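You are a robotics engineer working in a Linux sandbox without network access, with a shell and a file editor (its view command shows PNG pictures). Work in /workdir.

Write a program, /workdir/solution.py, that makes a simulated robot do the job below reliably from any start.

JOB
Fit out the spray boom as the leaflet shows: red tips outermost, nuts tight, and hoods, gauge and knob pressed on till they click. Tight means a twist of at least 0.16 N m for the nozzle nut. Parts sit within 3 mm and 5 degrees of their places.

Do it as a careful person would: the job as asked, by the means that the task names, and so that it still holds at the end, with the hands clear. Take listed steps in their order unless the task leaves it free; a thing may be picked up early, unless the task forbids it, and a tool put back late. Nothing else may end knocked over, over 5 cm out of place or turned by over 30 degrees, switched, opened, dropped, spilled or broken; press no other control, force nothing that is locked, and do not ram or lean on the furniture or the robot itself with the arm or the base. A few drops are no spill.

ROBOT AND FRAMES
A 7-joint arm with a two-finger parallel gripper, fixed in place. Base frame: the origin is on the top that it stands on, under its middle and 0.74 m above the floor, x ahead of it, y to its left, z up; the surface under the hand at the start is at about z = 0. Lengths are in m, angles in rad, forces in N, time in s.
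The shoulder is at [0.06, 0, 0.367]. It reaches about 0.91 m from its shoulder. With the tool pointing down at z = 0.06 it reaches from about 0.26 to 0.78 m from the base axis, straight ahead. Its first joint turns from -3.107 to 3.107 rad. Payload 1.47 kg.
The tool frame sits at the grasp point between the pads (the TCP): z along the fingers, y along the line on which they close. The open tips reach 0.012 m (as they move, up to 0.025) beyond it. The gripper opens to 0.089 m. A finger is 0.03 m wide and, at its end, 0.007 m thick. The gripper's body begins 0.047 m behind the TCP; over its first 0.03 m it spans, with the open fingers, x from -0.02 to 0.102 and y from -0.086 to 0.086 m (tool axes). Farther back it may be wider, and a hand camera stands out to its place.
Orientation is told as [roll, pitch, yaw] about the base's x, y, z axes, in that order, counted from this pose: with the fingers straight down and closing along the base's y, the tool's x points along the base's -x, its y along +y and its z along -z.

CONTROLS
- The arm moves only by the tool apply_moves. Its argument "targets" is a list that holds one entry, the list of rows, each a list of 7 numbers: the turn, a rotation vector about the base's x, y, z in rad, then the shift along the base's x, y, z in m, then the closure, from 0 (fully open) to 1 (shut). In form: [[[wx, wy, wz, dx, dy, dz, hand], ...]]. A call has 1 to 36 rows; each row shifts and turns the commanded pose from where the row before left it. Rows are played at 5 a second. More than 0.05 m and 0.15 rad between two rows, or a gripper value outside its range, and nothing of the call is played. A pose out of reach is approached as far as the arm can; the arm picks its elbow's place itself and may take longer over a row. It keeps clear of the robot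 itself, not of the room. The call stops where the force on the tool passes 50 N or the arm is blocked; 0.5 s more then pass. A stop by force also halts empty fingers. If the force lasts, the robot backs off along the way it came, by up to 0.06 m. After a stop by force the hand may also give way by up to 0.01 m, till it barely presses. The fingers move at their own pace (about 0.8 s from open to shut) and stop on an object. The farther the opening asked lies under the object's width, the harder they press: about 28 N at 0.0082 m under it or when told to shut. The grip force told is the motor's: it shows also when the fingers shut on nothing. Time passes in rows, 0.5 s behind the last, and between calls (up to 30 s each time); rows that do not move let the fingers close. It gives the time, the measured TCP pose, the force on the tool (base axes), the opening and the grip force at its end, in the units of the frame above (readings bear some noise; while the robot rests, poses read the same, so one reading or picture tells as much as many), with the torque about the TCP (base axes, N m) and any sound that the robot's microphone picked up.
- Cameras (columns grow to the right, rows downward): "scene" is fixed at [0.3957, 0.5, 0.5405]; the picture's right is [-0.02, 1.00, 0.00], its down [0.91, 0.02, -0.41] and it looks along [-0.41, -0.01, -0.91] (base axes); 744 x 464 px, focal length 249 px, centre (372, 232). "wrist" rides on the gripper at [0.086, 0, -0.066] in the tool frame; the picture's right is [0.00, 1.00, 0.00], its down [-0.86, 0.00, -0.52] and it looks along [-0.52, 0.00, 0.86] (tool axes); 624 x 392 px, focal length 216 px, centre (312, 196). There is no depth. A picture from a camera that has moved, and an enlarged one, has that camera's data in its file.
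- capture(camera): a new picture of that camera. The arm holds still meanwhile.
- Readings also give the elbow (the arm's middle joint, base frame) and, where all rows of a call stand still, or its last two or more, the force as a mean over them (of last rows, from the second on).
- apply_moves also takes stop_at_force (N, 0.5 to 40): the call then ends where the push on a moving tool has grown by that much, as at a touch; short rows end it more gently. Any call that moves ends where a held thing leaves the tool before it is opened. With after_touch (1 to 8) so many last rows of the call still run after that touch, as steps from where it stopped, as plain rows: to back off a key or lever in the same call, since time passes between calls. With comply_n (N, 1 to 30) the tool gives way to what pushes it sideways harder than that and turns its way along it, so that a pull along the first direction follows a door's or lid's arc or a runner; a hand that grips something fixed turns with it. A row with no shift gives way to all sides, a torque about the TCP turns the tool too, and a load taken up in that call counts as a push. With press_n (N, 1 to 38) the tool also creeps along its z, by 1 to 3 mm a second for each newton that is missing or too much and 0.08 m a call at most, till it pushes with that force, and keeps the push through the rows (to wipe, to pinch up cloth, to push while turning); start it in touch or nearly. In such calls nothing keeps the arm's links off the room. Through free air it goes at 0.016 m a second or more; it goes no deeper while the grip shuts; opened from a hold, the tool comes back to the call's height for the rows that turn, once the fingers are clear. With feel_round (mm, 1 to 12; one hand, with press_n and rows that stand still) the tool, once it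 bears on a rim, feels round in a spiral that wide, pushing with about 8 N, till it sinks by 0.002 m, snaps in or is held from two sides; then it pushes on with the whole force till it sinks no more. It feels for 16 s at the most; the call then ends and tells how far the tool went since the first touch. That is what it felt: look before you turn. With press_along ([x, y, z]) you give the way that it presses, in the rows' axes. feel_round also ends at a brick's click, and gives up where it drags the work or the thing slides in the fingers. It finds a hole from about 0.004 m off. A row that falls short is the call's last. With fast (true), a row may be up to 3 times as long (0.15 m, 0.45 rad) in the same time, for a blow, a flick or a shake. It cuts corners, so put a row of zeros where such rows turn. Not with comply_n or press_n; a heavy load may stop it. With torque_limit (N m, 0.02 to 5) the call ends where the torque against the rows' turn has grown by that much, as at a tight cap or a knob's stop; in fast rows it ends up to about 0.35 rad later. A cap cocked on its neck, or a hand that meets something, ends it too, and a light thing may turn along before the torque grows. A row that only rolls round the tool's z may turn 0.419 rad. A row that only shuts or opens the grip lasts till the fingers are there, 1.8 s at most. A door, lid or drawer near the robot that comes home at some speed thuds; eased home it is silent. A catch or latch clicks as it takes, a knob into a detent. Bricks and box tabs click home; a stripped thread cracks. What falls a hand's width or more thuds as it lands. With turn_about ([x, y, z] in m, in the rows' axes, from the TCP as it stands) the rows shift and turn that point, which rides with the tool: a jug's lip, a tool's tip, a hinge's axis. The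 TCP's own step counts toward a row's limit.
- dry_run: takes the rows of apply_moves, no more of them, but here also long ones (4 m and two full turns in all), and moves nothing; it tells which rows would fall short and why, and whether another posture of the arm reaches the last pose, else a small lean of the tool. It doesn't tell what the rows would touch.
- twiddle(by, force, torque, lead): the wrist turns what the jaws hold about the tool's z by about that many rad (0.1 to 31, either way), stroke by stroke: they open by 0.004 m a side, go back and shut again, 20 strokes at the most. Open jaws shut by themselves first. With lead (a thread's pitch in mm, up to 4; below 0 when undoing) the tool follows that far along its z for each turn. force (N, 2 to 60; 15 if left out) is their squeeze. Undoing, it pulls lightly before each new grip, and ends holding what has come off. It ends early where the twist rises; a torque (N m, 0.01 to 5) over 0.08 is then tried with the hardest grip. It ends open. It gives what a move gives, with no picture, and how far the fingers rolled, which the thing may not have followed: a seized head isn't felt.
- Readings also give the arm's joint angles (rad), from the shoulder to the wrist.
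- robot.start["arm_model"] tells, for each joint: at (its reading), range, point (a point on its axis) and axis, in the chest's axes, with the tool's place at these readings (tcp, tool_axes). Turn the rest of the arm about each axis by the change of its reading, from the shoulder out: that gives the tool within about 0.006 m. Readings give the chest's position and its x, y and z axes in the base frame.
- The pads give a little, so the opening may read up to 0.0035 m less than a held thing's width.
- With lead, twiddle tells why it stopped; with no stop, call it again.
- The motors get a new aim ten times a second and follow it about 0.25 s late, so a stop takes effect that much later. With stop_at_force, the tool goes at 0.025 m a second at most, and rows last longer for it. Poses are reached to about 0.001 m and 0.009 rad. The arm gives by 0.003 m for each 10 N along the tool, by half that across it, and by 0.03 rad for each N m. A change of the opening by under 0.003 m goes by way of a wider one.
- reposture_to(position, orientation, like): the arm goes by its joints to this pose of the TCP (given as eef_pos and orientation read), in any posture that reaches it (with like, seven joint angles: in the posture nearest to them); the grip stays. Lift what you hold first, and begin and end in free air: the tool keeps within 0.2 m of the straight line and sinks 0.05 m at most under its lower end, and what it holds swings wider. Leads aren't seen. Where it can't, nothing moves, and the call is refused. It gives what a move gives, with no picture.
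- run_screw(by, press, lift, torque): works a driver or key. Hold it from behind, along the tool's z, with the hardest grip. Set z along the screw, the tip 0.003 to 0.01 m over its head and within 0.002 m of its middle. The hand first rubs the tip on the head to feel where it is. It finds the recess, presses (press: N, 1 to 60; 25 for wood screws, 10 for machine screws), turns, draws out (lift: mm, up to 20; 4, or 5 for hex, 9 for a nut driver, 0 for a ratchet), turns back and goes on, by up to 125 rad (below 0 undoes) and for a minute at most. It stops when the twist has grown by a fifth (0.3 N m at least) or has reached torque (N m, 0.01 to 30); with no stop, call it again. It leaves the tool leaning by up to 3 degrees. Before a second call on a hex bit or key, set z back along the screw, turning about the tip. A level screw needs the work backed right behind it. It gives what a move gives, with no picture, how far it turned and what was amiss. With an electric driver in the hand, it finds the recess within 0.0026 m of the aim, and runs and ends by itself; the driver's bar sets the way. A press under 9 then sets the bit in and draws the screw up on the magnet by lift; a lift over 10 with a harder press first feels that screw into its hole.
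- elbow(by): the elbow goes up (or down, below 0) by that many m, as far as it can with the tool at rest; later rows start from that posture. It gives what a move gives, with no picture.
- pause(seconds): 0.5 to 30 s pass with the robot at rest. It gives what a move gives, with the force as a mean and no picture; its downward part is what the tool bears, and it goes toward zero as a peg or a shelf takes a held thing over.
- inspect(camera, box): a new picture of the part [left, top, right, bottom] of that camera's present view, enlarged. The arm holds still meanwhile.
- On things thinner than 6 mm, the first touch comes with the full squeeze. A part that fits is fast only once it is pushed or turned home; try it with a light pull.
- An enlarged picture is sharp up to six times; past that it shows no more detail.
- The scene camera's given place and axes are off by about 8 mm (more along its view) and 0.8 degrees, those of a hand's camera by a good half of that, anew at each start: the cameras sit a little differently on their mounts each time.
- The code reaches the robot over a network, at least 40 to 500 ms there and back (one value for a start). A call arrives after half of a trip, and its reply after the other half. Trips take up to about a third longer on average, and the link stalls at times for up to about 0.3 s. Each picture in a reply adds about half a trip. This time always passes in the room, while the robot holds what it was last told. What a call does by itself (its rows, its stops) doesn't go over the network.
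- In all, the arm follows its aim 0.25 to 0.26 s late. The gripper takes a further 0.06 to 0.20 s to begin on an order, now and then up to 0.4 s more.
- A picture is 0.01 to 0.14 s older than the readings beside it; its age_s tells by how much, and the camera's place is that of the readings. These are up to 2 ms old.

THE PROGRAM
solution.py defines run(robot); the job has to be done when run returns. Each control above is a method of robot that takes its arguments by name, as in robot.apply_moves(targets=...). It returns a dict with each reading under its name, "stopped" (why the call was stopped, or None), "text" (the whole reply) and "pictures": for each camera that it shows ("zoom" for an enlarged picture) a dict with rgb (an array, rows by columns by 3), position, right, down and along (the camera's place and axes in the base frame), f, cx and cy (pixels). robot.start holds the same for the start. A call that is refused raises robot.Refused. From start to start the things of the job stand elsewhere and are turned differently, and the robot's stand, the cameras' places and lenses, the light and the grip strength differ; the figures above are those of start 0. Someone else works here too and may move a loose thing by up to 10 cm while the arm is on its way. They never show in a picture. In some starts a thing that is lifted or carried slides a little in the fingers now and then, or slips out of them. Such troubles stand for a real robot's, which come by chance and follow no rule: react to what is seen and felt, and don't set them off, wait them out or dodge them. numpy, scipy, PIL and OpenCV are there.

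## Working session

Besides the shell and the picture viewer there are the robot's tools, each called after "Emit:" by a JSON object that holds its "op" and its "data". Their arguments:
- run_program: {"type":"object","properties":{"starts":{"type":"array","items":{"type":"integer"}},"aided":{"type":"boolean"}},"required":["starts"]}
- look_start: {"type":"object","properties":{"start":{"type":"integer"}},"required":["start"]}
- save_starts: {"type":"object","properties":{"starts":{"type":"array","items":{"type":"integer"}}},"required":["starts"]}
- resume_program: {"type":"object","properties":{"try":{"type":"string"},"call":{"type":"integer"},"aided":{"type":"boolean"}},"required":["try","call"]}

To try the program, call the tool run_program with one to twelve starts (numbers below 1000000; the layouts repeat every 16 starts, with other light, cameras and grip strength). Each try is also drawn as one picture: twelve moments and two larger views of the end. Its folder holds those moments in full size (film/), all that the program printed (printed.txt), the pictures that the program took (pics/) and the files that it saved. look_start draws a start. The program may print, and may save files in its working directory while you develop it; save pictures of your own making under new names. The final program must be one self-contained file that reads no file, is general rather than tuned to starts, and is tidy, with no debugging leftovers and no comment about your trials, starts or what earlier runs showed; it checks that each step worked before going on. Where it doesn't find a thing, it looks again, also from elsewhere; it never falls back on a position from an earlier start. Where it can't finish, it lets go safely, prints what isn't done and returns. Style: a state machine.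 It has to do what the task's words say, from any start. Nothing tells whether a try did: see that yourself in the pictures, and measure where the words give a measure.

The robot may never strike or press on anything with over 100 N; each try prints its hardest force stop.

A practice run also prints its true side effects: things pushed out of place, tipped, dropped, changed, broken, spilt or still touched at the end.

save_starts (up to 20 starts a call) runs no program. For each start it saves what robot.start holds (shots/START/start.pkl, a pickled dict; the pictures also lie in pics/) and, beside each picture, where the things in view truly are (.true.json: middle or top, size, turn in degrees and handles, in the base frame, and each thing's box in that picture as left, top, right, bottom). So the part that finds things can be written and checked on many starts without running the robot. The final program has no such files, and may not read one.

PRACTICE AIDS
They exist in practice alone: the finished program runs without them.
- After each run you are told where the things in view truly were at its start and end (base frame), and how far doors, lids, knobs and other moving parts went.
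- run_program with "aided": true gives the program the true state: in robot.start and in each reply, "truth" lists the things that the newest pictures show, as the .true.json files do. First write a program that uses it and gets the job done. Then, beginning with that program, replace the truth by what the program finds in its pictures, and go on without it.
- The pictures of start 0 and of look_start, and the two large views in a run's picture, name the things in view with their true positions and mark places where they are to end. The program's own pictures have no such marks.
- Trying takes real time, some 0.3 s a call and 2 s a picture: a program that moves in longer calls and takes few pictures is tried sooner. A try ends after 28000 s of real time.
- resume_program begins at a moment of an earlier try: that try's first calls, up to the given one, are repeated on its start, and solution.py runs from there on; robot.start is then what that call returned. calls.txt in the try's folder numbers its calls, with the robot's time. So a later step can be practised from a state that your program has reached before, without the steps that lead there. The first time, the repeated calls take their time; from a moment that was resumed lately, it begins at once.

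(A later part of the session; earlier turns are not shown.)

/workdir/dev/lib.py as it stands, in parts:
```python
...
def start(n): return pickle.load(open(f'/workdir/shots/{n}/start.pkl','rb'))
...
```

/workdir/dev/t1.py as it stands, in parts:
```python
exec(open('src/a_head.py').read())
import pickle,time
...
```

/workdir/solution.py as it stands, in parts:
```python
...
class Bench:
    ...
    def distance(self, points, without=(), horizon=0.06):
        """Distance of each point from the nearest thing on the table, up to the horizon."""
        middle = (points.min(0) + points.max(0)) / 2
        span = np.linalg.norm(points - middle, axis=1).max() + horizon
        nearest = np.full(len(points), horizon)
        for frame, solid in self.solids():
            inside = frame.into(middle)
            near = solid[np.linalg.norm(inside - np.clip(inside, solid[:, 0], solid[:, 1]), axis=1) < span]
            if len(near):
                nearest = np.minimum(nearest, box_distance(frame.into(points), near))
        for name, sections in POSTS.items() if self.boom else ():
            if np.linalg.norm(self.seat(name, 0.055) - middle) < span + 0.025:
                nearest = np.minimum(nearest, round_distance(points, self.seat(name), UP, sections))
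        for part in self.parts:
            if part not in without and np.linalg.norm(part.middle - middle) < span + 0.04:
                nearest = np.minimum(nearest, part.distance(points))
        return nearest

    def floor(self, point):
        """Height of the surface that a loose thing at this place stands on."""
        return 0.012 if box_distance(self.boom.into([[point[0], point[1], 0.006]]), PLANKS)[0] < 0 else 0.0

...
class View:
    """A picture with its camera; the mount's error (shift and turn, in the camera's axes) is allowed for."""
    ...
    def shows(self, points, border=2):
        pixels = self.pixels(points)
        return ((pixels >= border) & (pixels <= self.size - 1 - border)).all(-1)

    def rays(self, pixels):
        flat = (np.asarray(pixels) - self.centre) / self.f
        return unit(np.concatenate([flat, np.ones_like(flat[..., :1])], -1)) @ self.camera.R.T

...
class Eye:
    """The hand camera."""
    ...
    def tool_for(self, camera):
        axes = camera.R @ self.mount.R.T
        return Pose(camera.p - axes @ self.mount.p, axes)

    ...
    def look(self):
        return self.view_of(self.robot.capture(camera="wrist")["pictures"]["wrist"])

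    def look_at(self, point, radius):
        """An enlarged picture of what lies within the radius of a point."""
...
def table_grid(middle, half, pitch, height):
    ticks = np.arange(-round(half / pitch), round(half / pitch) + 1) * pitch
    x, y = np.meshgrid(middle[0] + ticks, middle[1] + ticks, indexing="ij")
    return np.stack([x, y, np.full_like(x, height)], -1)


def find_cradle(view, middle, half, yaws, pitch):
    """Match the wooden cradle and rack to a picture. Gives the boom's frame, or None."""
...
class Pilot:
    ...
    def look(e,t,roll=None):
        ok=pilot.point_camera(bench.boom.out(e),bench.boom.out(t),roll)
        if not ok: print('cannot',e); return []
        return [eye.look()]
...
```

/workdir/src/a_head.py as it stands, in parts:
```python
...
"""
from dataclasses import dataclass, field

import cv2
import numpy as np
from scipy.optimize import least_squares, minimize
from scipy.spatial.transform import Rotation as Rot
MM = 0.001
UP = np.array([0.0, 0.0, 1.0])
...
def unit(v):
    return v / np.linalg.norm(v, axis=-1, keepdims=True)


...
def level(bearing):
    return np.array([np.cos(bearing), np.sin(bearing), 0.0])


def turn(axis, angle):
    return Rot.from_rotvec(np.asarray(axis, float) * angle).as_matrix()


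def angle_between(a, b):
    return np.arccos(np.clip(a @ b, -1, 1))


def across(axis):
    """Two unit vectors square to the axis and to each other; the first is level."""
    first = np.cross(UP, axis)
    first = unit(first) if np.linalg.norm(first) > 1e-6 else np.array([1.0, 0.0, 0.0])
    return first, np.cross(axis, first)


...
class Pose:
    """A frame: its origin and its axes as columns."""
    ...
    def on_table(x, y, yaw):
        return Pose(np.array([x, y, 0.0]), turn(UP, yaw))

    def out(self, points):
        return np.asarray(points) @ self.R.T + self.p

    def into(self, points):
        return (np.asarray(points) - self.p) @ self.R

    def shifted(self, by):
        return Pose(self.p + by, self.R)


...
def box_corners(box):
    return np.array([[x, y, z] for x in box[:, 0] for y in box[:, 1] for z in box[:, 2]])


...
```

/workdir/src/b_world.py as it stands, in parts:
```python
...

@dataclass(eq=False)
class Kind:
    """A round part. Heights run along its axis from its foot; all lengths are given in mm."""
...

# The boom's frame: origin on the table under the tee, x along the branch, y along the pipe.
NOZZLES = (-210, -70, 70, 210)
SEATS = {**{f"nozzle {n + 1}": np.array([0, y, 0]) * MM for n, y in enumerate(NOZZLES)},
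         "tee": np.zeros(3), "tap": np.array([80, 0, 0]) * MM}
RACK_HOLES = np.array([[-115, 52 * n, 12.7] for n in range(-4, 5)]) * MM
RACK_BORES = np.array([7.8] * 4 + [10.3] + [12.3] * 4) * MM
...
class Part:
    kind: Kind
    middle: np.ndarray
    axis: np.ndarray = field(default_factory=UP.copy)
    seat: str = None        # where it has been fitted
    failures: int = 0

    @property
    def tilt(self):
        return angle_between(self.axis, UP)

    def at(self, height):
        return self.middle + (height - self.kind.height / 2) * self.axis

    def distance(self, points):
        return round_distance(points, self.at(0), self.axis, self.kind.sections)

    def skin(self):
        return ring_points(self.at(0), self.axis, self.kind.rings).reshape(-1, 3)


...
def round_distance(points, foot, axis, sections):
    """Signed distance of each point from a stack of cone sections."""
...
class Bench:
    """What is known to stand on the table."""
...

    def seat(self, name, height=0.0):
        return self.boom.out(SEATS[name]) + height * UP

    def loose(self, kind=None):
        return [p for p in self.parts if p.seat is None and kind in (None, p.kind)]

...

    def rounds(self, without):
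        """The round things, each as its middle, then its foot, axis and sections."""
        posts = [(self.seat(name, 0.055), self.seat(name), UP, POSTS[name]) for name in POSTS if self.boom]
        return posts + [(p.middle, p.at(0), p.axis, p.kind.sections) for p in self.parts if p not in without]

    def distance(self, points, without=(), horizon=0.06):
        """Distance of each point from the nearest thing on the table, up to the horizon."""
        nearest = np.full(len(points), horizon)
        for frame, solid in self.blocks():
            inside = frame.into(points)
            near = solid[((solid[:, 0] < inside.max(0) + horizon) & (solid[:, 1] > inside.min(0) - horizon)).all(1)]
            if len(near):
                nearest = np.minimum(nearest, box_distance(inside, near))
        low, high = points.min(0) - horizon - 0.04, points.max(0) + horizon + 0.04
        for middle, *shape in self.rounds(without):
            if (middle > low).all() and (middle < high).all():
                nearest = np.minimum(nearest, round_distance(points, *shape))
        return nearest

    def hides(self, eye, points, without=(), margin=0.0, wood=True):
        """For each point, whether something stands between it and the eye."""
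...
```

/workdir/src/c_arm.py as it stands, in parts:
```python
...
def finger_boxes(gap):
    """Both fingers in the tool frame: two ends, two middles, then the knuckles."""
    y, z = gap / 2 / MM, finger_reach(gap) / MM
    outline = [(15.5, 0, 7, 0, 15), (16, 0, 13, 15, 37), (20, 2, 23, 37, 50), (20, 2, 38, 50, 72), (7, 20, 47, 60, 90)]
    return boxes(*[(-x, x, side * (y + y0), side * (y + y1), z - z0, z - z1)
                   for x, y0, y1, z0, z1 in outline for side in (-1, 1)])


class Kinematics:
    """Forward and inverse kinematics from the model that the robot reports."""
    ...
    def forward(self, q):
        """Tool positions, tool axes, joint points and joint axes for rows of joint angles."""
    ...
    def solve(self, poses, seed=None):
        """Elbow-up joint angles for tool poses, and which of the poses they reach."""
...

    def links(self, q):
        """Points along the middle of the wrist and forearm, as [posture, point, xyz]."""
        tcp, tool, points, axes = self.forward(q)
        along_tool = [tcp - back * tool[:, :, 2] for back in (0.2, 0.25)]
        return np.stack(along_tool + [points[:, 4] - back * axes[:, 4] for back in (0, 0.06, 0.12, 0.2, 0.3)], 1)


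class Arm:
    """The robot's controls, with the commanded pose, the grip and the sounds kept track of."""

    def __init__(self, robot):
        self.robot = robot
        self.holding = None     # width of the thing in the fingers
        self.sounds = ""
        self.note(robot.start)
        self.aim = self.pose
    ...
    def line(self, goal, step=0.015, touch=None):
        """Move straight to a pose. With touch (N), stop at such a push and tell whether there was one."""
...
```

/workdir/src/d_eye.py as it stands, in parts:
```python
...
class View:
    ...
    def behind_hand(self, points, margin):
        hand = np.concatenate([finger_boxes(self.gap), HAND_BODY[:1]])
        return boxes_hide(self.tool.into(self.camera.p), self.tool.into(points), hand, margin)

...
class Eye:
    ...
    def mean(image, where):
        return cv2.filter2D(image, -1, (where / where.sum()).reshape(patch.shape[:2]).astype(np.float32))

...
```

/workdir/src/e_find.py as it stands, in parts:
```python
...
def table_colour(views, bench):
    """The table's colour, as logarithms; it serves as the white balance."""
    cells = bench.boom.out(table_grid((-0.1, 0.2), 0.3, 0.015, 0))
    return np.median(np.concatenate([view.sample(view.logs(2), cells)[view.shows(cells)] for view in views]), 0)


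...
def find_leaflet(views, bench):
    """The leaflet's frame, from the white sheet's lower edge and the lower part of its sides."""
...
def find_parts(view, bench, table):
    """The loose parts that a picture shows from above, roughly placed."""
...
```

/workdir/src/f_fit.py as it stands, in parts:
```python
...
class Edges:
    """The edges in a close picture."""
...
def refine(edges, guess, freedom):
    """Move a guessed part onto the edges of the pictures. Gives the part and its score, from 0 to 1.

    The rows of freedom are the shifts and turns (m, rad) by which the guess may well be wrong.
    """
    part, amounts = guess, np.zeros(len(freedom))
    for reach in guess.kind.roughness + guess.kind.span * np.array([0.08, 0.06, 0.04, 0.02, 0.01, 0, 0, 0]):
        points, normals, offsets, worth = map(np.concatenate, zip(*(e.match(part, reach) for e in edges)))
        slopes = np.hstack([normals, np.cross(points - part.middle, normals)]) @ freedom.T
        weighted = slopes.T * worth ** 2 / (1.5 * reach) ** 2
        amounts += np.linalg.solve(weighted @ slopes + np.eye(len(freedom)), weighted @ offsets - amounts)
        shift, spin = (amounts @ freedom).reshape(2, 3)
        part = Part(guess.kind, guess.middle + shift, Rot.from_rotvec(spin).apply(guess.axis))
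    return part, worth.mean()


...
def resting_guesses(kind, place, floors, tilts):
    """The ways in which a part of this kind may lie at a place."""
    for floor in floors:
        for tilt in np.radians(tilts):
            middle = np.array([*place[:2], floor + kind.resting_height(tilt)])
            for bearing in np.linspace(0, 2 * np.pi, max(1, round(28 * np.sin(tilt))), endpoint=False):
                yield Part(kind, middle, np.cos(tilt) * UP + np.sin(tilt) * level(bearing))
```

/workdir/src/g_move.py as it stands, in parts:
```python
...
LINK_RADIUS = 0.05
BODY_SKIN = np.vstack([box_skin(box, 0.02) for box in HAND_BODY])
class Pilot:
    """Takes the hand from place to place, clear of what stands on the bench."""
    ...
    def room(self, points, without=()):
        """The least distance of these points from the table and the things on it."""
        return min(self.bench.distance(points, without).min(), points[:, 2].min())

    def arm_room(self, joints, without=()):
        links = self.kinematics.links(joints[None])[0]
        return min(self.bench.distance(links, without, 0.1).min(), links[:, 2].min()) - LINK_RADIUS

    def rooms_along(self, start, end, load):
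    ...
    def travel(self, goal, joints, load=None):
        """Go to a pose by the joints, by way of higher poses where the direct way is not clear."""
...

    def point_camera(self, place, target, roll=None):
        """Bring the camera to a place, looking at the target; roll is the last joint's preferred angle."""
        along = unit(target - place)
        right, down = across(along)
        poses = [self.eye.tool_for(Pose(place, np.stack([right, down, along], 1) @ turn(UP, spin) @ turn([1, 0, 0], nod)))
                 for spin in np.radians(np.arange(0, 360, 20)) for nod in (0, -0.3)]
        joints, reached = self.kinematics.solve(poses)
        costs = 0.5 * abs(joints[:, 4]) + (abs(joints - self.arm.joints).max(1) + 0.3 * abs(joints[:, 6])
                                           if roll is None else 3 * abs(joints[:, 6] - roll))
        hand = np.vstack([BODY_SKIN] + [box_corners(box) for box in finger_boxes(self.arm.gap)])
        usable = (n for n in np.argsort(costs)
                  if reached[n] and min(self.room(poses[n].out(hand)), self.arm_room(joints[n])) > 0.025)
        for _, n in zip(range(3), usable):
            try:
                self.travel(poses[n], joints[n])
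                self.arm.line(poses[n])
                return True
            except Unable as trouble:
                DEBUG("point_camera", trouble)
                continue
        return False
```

View /workdir/v/a.png

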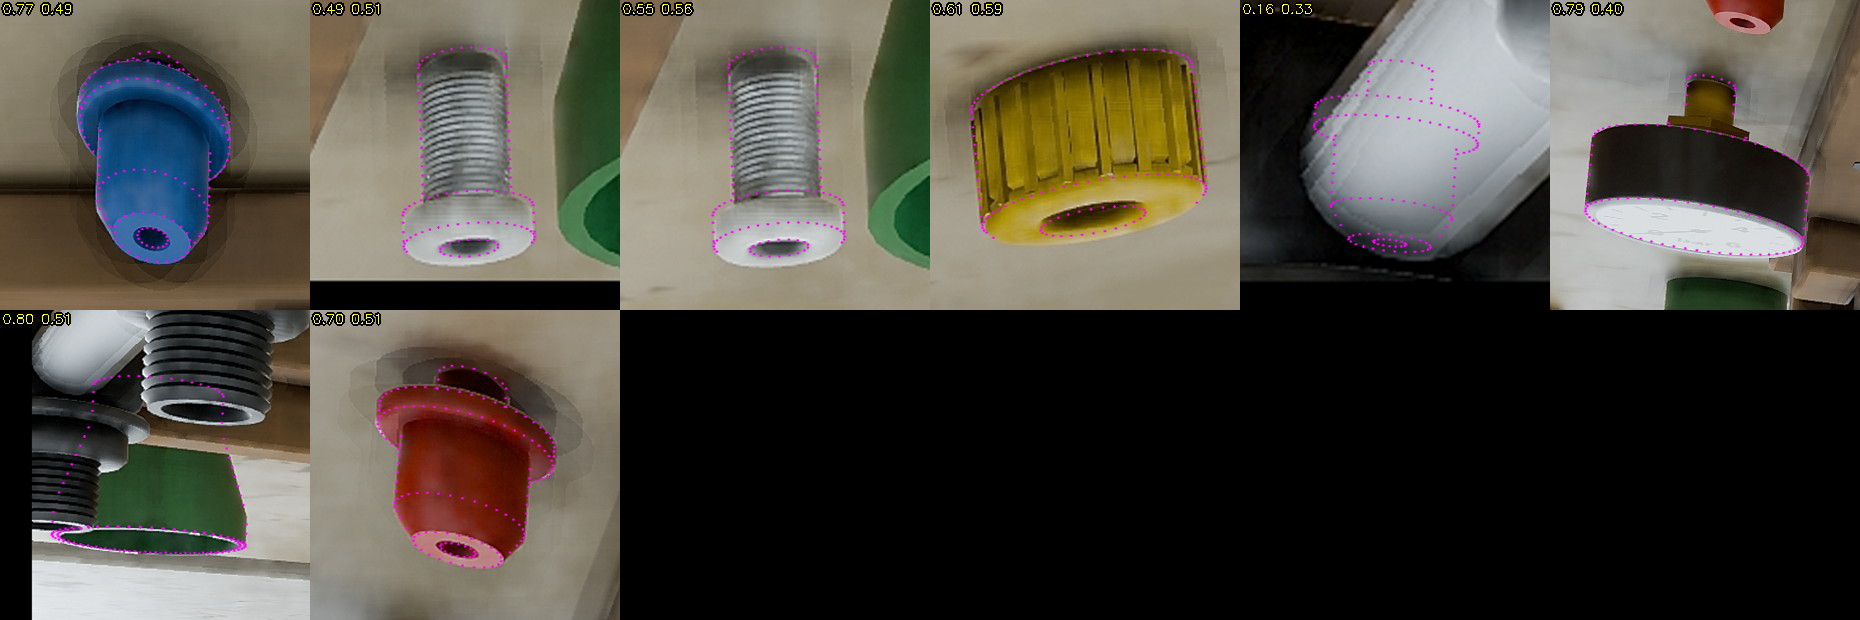

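```bash
cd /workdir && python - <<'EOF'
s=open('src/b_world.py').read()
a=s.index('@dataclass(eq=False)\nclass Kind'); b=s.index("# The boom's frame")
s=s[:a]+'''class Shape:
    """A round thing, given in mm. Heights run along its axis from its foot.

    sections: cone sections, each as foot height, foot radius, top height, top radius
    rims: circles that show as edges, each as height, radius
    roughness: how far its true edges may lie from these
    """

    def __init__(self, sections, rims, roughness=0.3):
        self.sections, self.rims, self.roughness = np.array(sections) * MM, np.array(rims) * MM, roughness * MM
        self.rings = self.sections.reshape(-1, 2)
        self.height, self.radius = self.rings.max(0)
        self.span = np.hypot(self.height / 2, self.radius)

    def resting_height(self, tilt):
        """Height of its middle over a flat surface that it touches."""
        along, radius = self.rings.T
        return np.max(radius * abs(np.sin(tilt)) - (along - self.height / 2) * np.cos(tilt))


class Kind(Shape):
    """A kind of part, fitted by "push", "screw" or "snap".

    band, width: the heights between which it is gripped, and its diameter there
    rim, home: its foot's height over the table when it catches on its seat's rim, and when it is fitted
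    tilts: the tilts in degrees at which it may be found besides upright; the first is lying on its side
    """

    def __init__(self, name, colour, count, fitting, band, width, rim, home, tilts, **shape):
        super().__init__(**shape)
        self.name, self.colour, self.count, self.fitting, self.tilts = name, colour, count, fitting, np.radians(tilts)
        self.band, self.width, self.rim, self.home = np.array(band) * MM, width * MM, rim * MM, home * MM


TIP = dict(band=(7.7, 16.5), width=11.8, rim=72, home=66.7, tilts=(104, 25, 49, 76, 150, 180),
           sections=[(0, 3.1, 5.5, 3.1), (5.5, 8, 7.7, 8), (7.7, 5.9, 16.5, 5.9), (16.5, 5.9, 20, 4)],
           rims=[(0, 3.1), (5.5, 8), (7.7, 8), (20, 4), (20, 1.6)])
RED_TIP = Kind("red tip", "red", 2, "push", **TIP)
BLUE_TIP = Kind("blue tip", "blue", 2, "push", **TIP)
STRAINER = Kind("strainer", "white", 4, "push", band=(20.5, 25.5), width=16.6, rim=67, home=46.7,
                tilts=(82, 20, 40, 60, 110, 180),
                sections=[(0, 5.6, 20.5, 5.6), (20.5, 8.3, 24.8, 8.3), (24.8, 8.3, 25.6, 7.5)],
                rims=[(0, 5.6), (20.5, 8.3), (24.8, 8.3), (25.6, 3.7)])
NUT = Kind("nut", "yellow", 4, "screw", band=(2, 19), width=28, rim=67, home=57.5,
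           tilts=(90, 28, 60, 120, 152, 180), roughness=0.45,
           sections=[(0, 14.1, 19.5, 14.1), (19.5, 14.1, 21.5, 12.5)],
           rims=[(0, 10.4), (0, 14.1), (19.5, 14.1), (21.5, 6.6)])
HOOD = Kind("hood", "green", 4, "snap", band=(40, 49.6), width=56, rim=51, home=43,
            tilts=(77, 18, 40, 60, 100, 165, 180), roughness=0.45,
            sections=[(0, 19, 12, 19), (12, 19, 40, 28), (40, 28, 49.6, 28)],
            rims=[(0, 15.5), (0, 19), (49.6, 28), (49.6, 26.4)])
GAUGE = Kind("gauge", "white", 1, "snap", band=(20, 35), width=41.4, rim=56.5, home=46,
             tilts=(90, 25, 50, 70, 115, 160, 180), roughness=0.45,
             sections=[(0, 4.6, 10, 4.6), (10, 7.5, 19, 7.5), (19, 20.6, 36, 20.6)],
             rims=[(0, 4.6), (19, 20.6), (36, 20.6)])
KNOB = Kind("knob", "red", 1, "snap", band=(12, 20), width=36, rim=64.5, home=55,
            tilts=(52, 25, 90, 155, 180), roughness=0.8,
            sections=[(0, 8.5, 12, 8.5), (12, 18.3, 20, 18.3)],
            rims=[(0, 4.6), (0, 8.5), (12, 18.3), (20, 18.3), (20.3, 4)])
KINDS = (STRAINER, RED_TIP, BLUE_TIP, NUT, HOOD, GAUGE, KNOB)

# The posts that take the parts; their feet are at the same height.
POST_FOOT = 0.041
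SPIGOT = Shape([(0, 15.3, 10, 15.3), (10, 9, 26, 9)], [(26, 9), (26, 6.2)])
SOCKET = Shape([(0, 9.5, 15.5, 9.5)], [(15.5, 9.5), (15.5, 5.2)])
SPINDLE = Shape([(0, 10, 14, 10), (14, 4, 23.5, 4)], [(23.5, 4)])

'''+s[b:]
a=s.index('SEATS = '); b=s.index('RACK_HOLES')
s=s[:a]+'''SEATS = {**{f"nozzle {n + 1}": (SPIGOT, 0, y) for n, y in enumerate(NOZZLES)},
         "tee": (SOCKET, 0, 0), "tap": (SPINDLE, 80, 0)}
'''+s[b:]
a=s.index('POSTS = '); b=s.index('TABLE = ')
s=s[:a]+s[b:]
s=s.replace("    kind: Kind\n","    kind: Shape\n")
s=s.replace('''    def seat(self, name, height=0.0):
        return self.boom.out(SEATS[name]) + height * UP
''','''    def place_boom(self, frame):
        self.boom = frame
        self.parts = self.loose() + [Part(post, frame.out([x * MM, y * MM, POST_FOOT + post.height / 2]), seat=name)
                                     for name, (post, x, y) in SEATS.items()]

    def stack(self, seat):
        """A seat's post and the parts on it, in the order of their fitting."""
        return [p for p in self.parts if p.seat == seat]

    def seat(self, name, height=0.0):
        return np.array([*self.stack(name)[0].middle[:2], height])

    def shift_seat(self, name, by):
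        for part in self.stack(name):
            part.middle = part.middle + by * [1, 1, 0]
''')
a=s.index('    def rounds('); b=s.index('    def distance(self, points, without')
s=s[:a]+s[b:]
s=s.replace('''        low, high = points.min(0) - horizon - 0.04, points.max(0) + horizon + 0.04
        for middle, *shape in self.rounds(without):
            if (middle > low).all() and (middle < high).all():
                nearest = np.minimum(nearest, round_distance(points, *shape))
''','''        low, high = points.min(0), points.max(0)
        for part in self.parts:
            if part not in without and np.maximum(low - part.middle, part.middle - high).max() < horizon + part.kind.span:
                nearest = np.minimum(nearest, part.distance(points))
''')
s=s.replace('''        for middle, *shape in self.rounds(without):
            near = np.flatnonzero(~hidden & (np.linalg.norm(np.cross(rays, middle - eye), axis=1) < 0.042))
            for further in np.arange(-0.03, 0.031, 0.005) if len(near) else ():
                reach = np.minimum(rays[near] @ (middle - eye) + further, lengths[near])
                hidden[near] |= round_distance(eye + rays[near] * reach[:, None], *shape) < margin
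''','''        for part in self.parts:
            abreast = rays @ (part.middle - eye)
            near = ~hidden & (np.sum((part.middle - eye) ** 2) - abreast ** 2 < (part.kind.span + margin) ** 2)
            if near.any() and part not in without:
                reach = np.minimum(abreast[near] + np.linspace(-1, 1, 13)[:, None] * part.kind.span, lengths[near])
                sight = eye + rays[near] * reach[..., None]
                hidden[near] = part.distance(sight.reshape(-1, 3)).reshape(reach.shape).min(0) < margin
''')
open('src/b_world.py','w').write(s)

s=open('src/f_fit.py').read()
s=s.replace("for tilt in np.radians(tilts):","for tilt in tilts:")
open('src/f_fit.py','w').write(s)

s=open('src/c_arm.py').read()
a=s.index('    def links('); b=s.index('class Arm')
s=s[:a]+'''    def links(self, q):
        """Points along the middle of the hand, of wrist and forearm, and of shoulder and upper arm."""
        tcp, tool, points, axes = (value[0] for value in self.forward(q[None]))
        hand = Pose(tcp, tool).out([(0, 0, -0.02), (0, 0, -0.08), (0, 0, -0.14), (0.065, 0, -0.08)])
        forearm = np.vstack([tcp - np.outer([0.2, 0.25], tool[:, 2]),
                             points[4] - np.outer([0, 0.06, 0.12, 0.2, 0.3], axes[4])])
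        upper_arm = np.vstack([points[1] - np.outer([0.06], UP), np.linspace(points[1], points[3], 6)])
        return hand, forearm, upper_arm


'''+s[b:]
open('src/c_arm.py','w').write(s)

s=open('src/g_move.py').read()
s=s.replace('''        links = self.kinematics.links(joints[None])[0]
        return min(self.bench.distance(links, without, 0.1).min(), links[:, 2].min()) - LINK_RADIUS
''','''        """The least distance of the arm from the bench, and of the hand from the upper arm."""
        hand, forearm, upper_arm = self.kinematics.links(joints)
        from_itself = np.linalg.norm(np.vstack([hand, forearm[:2]])[:, None] - upper_arm, axis=2).min() - 0.07
        return min(self.bench.distance(forearm, without, 0.1).min(), forearm[:, 2].min(), from_itself) - LINK_RADIUS
''')
a=s.index('    def point_camera')
s=s[:a]+'''    def point_camera(self, place, target, roll=None):
        """Bring the camera to a place, looking at the target; roll is the last joint's preferred angle."""
        along = unit(target - place)
        axes = np.stack([*across(along), along], 1)
        poses = [self.eye.tool_for(Pose(place, axes @ turn(UP, spin) @ turn([1, 0, 0], nod)))
                 for spin in np.radians(np.arange(0, 360, 20)) for nod in (0, -0.3)]
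        joints, reached = self.kinematics.solve(poses)
        costs = 0.5 * abs(joints[:, 4]) + (0.4 * abs(joints - self.arm.joints).max(1) + 0.5 * abs(joints[:, 6])
                                           if roll is None else 3 * abs(joints[:, 6] - roll))
        hand = np.vstack([BODY_SKIN] + [box_corners(box) for box in finger_boxes(self.arm.gap)])
        usable = (n for n in np.argsort(costs)
                  if reached[n] and min(self.room(poses[n].out(hand)), self.arm_room(joints[n])) > 0.025)
        for n in islice(usable, 2):
            try:
                self.travel(poses[n], joints[n])
                self.arm.line(poses[n])
                return True
            except Unable as trouble:
                DEBUG("point_camera", trouble, self.arm.joints, joints[n])
                continue
        return False

    def watch(self, part, distance, slants, unlike=()):
        """Bring the camera to where it sees a part well, from another side than the given places."""
        skin = part.skin()[::3] + 2 * MM * UP
        camera = self.arm.pose.out(self.eye.mount.p)
        options = []
        for rank, slant in enumerate(slants):
            for bearing in np.radians(np.arange(0, 360, 30 if slant else 360)):
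                way = np.cos(slant) * UP + np.sin(slant) * level(bearing)
                place = part.middle + distance * way
                hidden = self.bench.hides(place, skin, [part]).mean()
                if hidden < 0.55 and all(angle_between(way, unit(other - part.middle)) > 0.5 for other in unlike):
                    options.append((rank + 8 * hidden + np.linalg.norm(place - camera), place))
        return any(self.point_camera(place, part.middle) for _, place in sorted(options, key=lambda option: option[0]))
'''
open('src/g_move.py','w').write(s)
s=open('src/a_head.py').read()
s=s.replace("from dataclasses import dataclass, field\n","from dataclasses import dataclass, field\nfrom itertools import islice, product\n").replace("least_squares, minimize","least_squares")
open('src/a_head.py','w').write(s)
EOF
cat > src/h_scout.py <<'EOF'


# ---------------------------------------------------------------- looking round

GOOD_FIT = 0.5
FAIR_FIT = 0.38


class Scout:
    """Moves the camera about and keeps the knowledge of the bench up to date."""

    def __init__(self, eye, pilot, bench):
        self.eye, self.pilot, self.bench = eye, pilot, bench
        self.views = []
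        self.table = None

    def look_from(self, place, target, roll=None):
        """A list with the picture from a place given in the boom's frame; empty if it is out of reach."""
        boom = self.bench.boom
        return [self.eye.look()] if self.pilot.point_camera(boom.out(place), boom.out(target), roll) else []

    def overviews(self, scene):
        yield View(scene)
        for bearing in (0, 0.9, -0.9, 1.8, -1.8):
            if self.pilot.point_camera(0.42 * level(bearing) + 0.46 * UP, 0.36 * level(bearing)):
                yield self.eye.look()

    def find_boom(self, scene):
        """Guess the cradle's place from an overview, and confirm it from straight above."""
        for overview in self.overviews(scene):
            guess, _ = find_cradle(overview, (0.1, 0), 0.6, np.radians(np.arange(0, 360, 5)), 0.008)
            self.bench.place_boom(guess)
            for view in self.look_from([-0.02, 0.04, 0.4], [-0.02, 0.04, 0]):
                frame, clearness = find_cradle(view, guess.p, 0.07, guess.yaw + np.radians(np.arange(-6, 7)), 0.003)
                DEBUG("cradle", frame.p, frame.yaw, clearness)
                if clearness > 0.6:
                    self.bench.place_boom(frame)
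                    self.views = [view]
                    return True
            self.bench.boom, self.bench.parts = None, []
        return False

    def calibrate(self):
        """Fit the camera's mount to all views so far; gives the number of views that agree."""
        self.eye.mount_error, frame, agreeing = calibrate(self.views, self.bench.boom, self.eye.mount_error)
        self.bench.place_boom(frame)
        return agreeing

    def plainly_shown(self, view, points, without=()):
        """Which points a picture shows steeply from above, with nothing in front of them."""
        return (view.shows(points, 20) & (unit(view.camera.p - points)[:, 2] > 0.75) & ~view.behind_hand(points, 8 * MM)
                & ~self.bench.hides(view.camera.p, points, without))

    def take_stock(self, view):
        """Bring the list of loose parts up to date with a picture."""
        unmatched = self.bench.loose()
        for seen in find_parts(view, self.bench, self.table):
            sight = unit(seen.middle - view.camera.p)
            misses = {known: np.linalg.norm(np.cross(known.middle - seen.middle, sight))
                      for known in self.bench.loose() if known.kind.colour == seen.kind.colour}
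            known = min(misses, key=misses.get, default=None)
            if known is None or misses[known] > max(known.kind.span, seen.kind.span) + 5 * MM:
                self.bench.parts.append(seen)
                continue
            unmatched = [part for part in unmatched if part is not known]
            plain = self.plainly_shown(view, seen.skin() + 2 * MM * UP, [known]).mean() > 0.9
            if (plain or seen.kind.span > known.kind.span) and (not known.measured or misses[known] > 0.6 * known.kind.span):
                known.become(seen, measured=False)
        for part in unmatched:
            if self.plainly_shown(view, part.skin() + 2 * MM * UP, [part]).all() and not part.measured:
                self.bench.parts.remove(part)

    def search(self, near, enough, height=0.33, seen_already=()):
        """Look over the table, outward from a place, till enough(distance of the nearest unseen spot) holds."""
        bench = self.bench
        cells = bench.boom.out(table_grid((0, 0), 0.68, 0.02, 0.02).reshape(-1, 3))
        cells = cells[bench.on_table(cells) & (bench.distance(cells, bench.loose()) > 0.006)
                      & (np.linalg.norm(cells, axis=1) < 0.9)]
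        for view in seen_already:
            self.take_stock(view)
            cells = cells[~self.plainly_shown(view, cells, bench.loose())]
        while len(cells) and not enough(np.linalg.norm(cells - near, axis=1).min()):
            first = cells[np.linalg.norm(cells - near, axis=1).argmin()]
            around = cells[np.linalg.norm(cells - first, axis=1) < 0.45 * height]
            target = around[np.linalg.norm(around - around.mean(0), axis=1).argmin()]
            if self.pilot.watch(Part(RED_TIP, target), height, (0, 0.35, 0.6)):
                view = self.eye.look()
                self.take_stock(view)
                self.views.append(view)
                cells = cells[~self.plainly_shown(view, cells, bench.loose())]
            cells = cells[np.linalg.norm(cells - target, axis=1) > 0.05]
            DEBUG("search", bench.boom.into(target), len(cells), [len(bench.loose(k)) for k in KINDS])

    def edges_of(self, part, margin=0.015):
        return Edges(self.eye.look_at(part.middle, part.kind.span + margin), self.bench, [part])
EOF
python - <<'EOF'
s=open('/workdir/src/a_head.py').read()
s=s.replace('''    def out(self, points):''','''    @property
    def yaw(self):
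        return np.arctan2(self.R[1, 0], self.R[0, 0])

    def out(self, points):''')
open('/workdir/src/a_head.py','w').write(s)
s=open('/workdir/src/b_world.py').read()
s=s.replace('''    failures: int = 0
''','''    measured: bool = False  # whether its pose comes from close pictures
    failures: int = 0

    def become(self, other, measured=True):
        self.kind, self.middle, self.axis, self.measured = other.kind, other.middle, other.axis, measured

    def out_of(self, frame):
        return Part(self.kind, frame.out(self.middle), frame.R @ self.axis)

    def within(self, frame):
        return Part(self.kind, frame.into(self.middle), self.axis @ frame.R)
''')
open('/workdir/src/b_world.py','w').write(s)
EOF
cat > dev/dbg.py <<'EOF'
import time as _time, pickle as _pickle, os as _os
np.set_printoptions(suppress=True, linewidth=200, precision=4)
_OFFLINE=_os.path.exists('/workdir/dev') and _os.getcwd()=='/workdir'
_STATE={'t':0,'calls':0}
def DEBUG(*a):
    a=[round(float(x),4) if isinstance(x,(float,np.floating)) else x for x in a]
    if _OFFLINE: print('  #',*a)
    else:
        with open('log.txt','a') as f: print(f"[{_STATE['calls']} {_STATE['t']:.0f}]",*a,file=f)
def DEBUG_KEEP(*a):
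    if not _OFFLINE:
        with open('keep.pkl','ab') as f: _pickle.dump((_STATE['calls'],*[_plain(x) for x in a]),f)
def _plain(x):
    if isinstance(x,Part): return dict(kind=[n for n,v in globals().items() if v is x.kind][0],middle=x.middle,axis=x.axis,seat=x.seat)
    if isinstance(x,Pose): return dict(p=x.p,R=x.R)
    if isinstance(x,Bench): return dict(boom=_plain(x.boom),leaflet=_plain(x.leaflet),parts=_plain(x.parts))
    if isinstance(x,Edges): return dict(call=x.view.picture.get('call'),gap=x.view.gap)
    if isinstance(x,(list,tuple)): return [_plain(y) for y in x]
    return x
class DEBUG_ROBOT:
    def __init__(s,r): s.r=r; s.start=r.start; s.Refused=r.Refused
    def __getattr__(s,n):
        def f(**k):
            _STATE['calls']+=1
            r=getattr(s.r,n)(**k); _STATE['t']=r.get('t',_STATE['t'])
            for p in (r.get('pictures') or {}).values(): p['call']=_STATE['pics']=_STATE.get('pics',0)+1
            if r.get('pictures'): _STATE['truth']=r.get('truth')
            if r.get('heard') or (r.get('stopped') and 'stop_at_force' not in k): DEBUG('  >',n,r.get('stopped'),r.get('heard'))
            return r
        return f
def DEBUG_TRUTH(part):
    t=_STATE.get('truth') or []
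    if isinstance(t,dict): t=t.get('things',[])
    t=[x for x in t if 'centre' in x and getattr(part.kind,'name','?').split()[-1] in x['name']]
    if not t: return ''
    x=min(t,key=lambda x:np.linalg.norm(part.middle-x['centre']))
    return f"err {((part.middle-x['centre'])*1000).round(1)} tilt {np.degrees(part.tilt):.0f}/{x['tilt']}"
EOF
cat > dev/e8.py <<'EOF'
def run(robot):
    robot=DEBUG_ROBOT(robot)
    arm=Arm(robot); eye=Eye(robot,arm); bench=Bench(); kin=Kinematics(robot.start); pilot=Pilot(arm,eye,bench,kin); scout=Scout(eye,pilot,bench)
    arm.line(arm.pose.shifted(max(0,.34-arm.pose.p[2])*UP))
    assert scout.find_boom(robot.start['pictures']['scene'])
    for e,t,roll in (([-.115,.1,.24],[-.115,.1,0],2.4),([-.03,.16,.24],[-.115,.08,0],.8),([-.115,.05,.24],[-.115,.12,0],-.8),([-.1,.14,.24],[-.115,.06,0],-2.4)):
        scout.views+=scout.look_from(e,t,roll)
    scout.calibrate(); scout.table=table_colour(scout.views,bench)
    lv=scout.look_from([.06,.15,.36],[.1,.15,0])+scout.look_from([.06,-.1,.36],[.1,-.15,0])
    bench.leaflet=find_leaflet(lv,bench); scout.views+=lv
    scout.search(bench.boom.out([-.1,0,0]),lambda d:d>.25 and all(len(bench.loose(k))>=k.count for k in KINDS),seen_already=list(scout.views))
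    scout.calibrate(); DEBUG_KEEP('map',bench,eye.mount_error,scout.table)
    for part in list(bench.parts):
        es=[]
        for sl in ((0,.3,.55),(.6,.8,.4),(.9,.6)):
            if pilot.watch(part,.21,sl,[e.view.camera.p for e in es]): es.append(scout.edges_of(part))
        DEBUG('study',getattr(part.kind,'name',part.seat),part.middle,len(es)); DEBUG_KEEP('study',part,es)
    print(arm.reply['t'],_time.process_time())
EOF
cat > dev/mk.sh <<'EOF'
#!/bin/bash
# usage: mk.sh [extra.py]  -> debug build
cd /workdir; cat src/a_head.py dev/dbg.py src/[b-z]_*.py $1 > solution.py; python -m py_compile solution.py
EOF
chmod +x dev/mk.sh; dev/mk.sh dev/e8.py; printf 'runs\nshots\nv\npics\nstart0\n__pycache__\n' > .gitignore; git add -A >/dev/null 2>&1; git -c user.name=x -c user.email=x@x commit -qm wip
```

```text
bash: git: command not found
```

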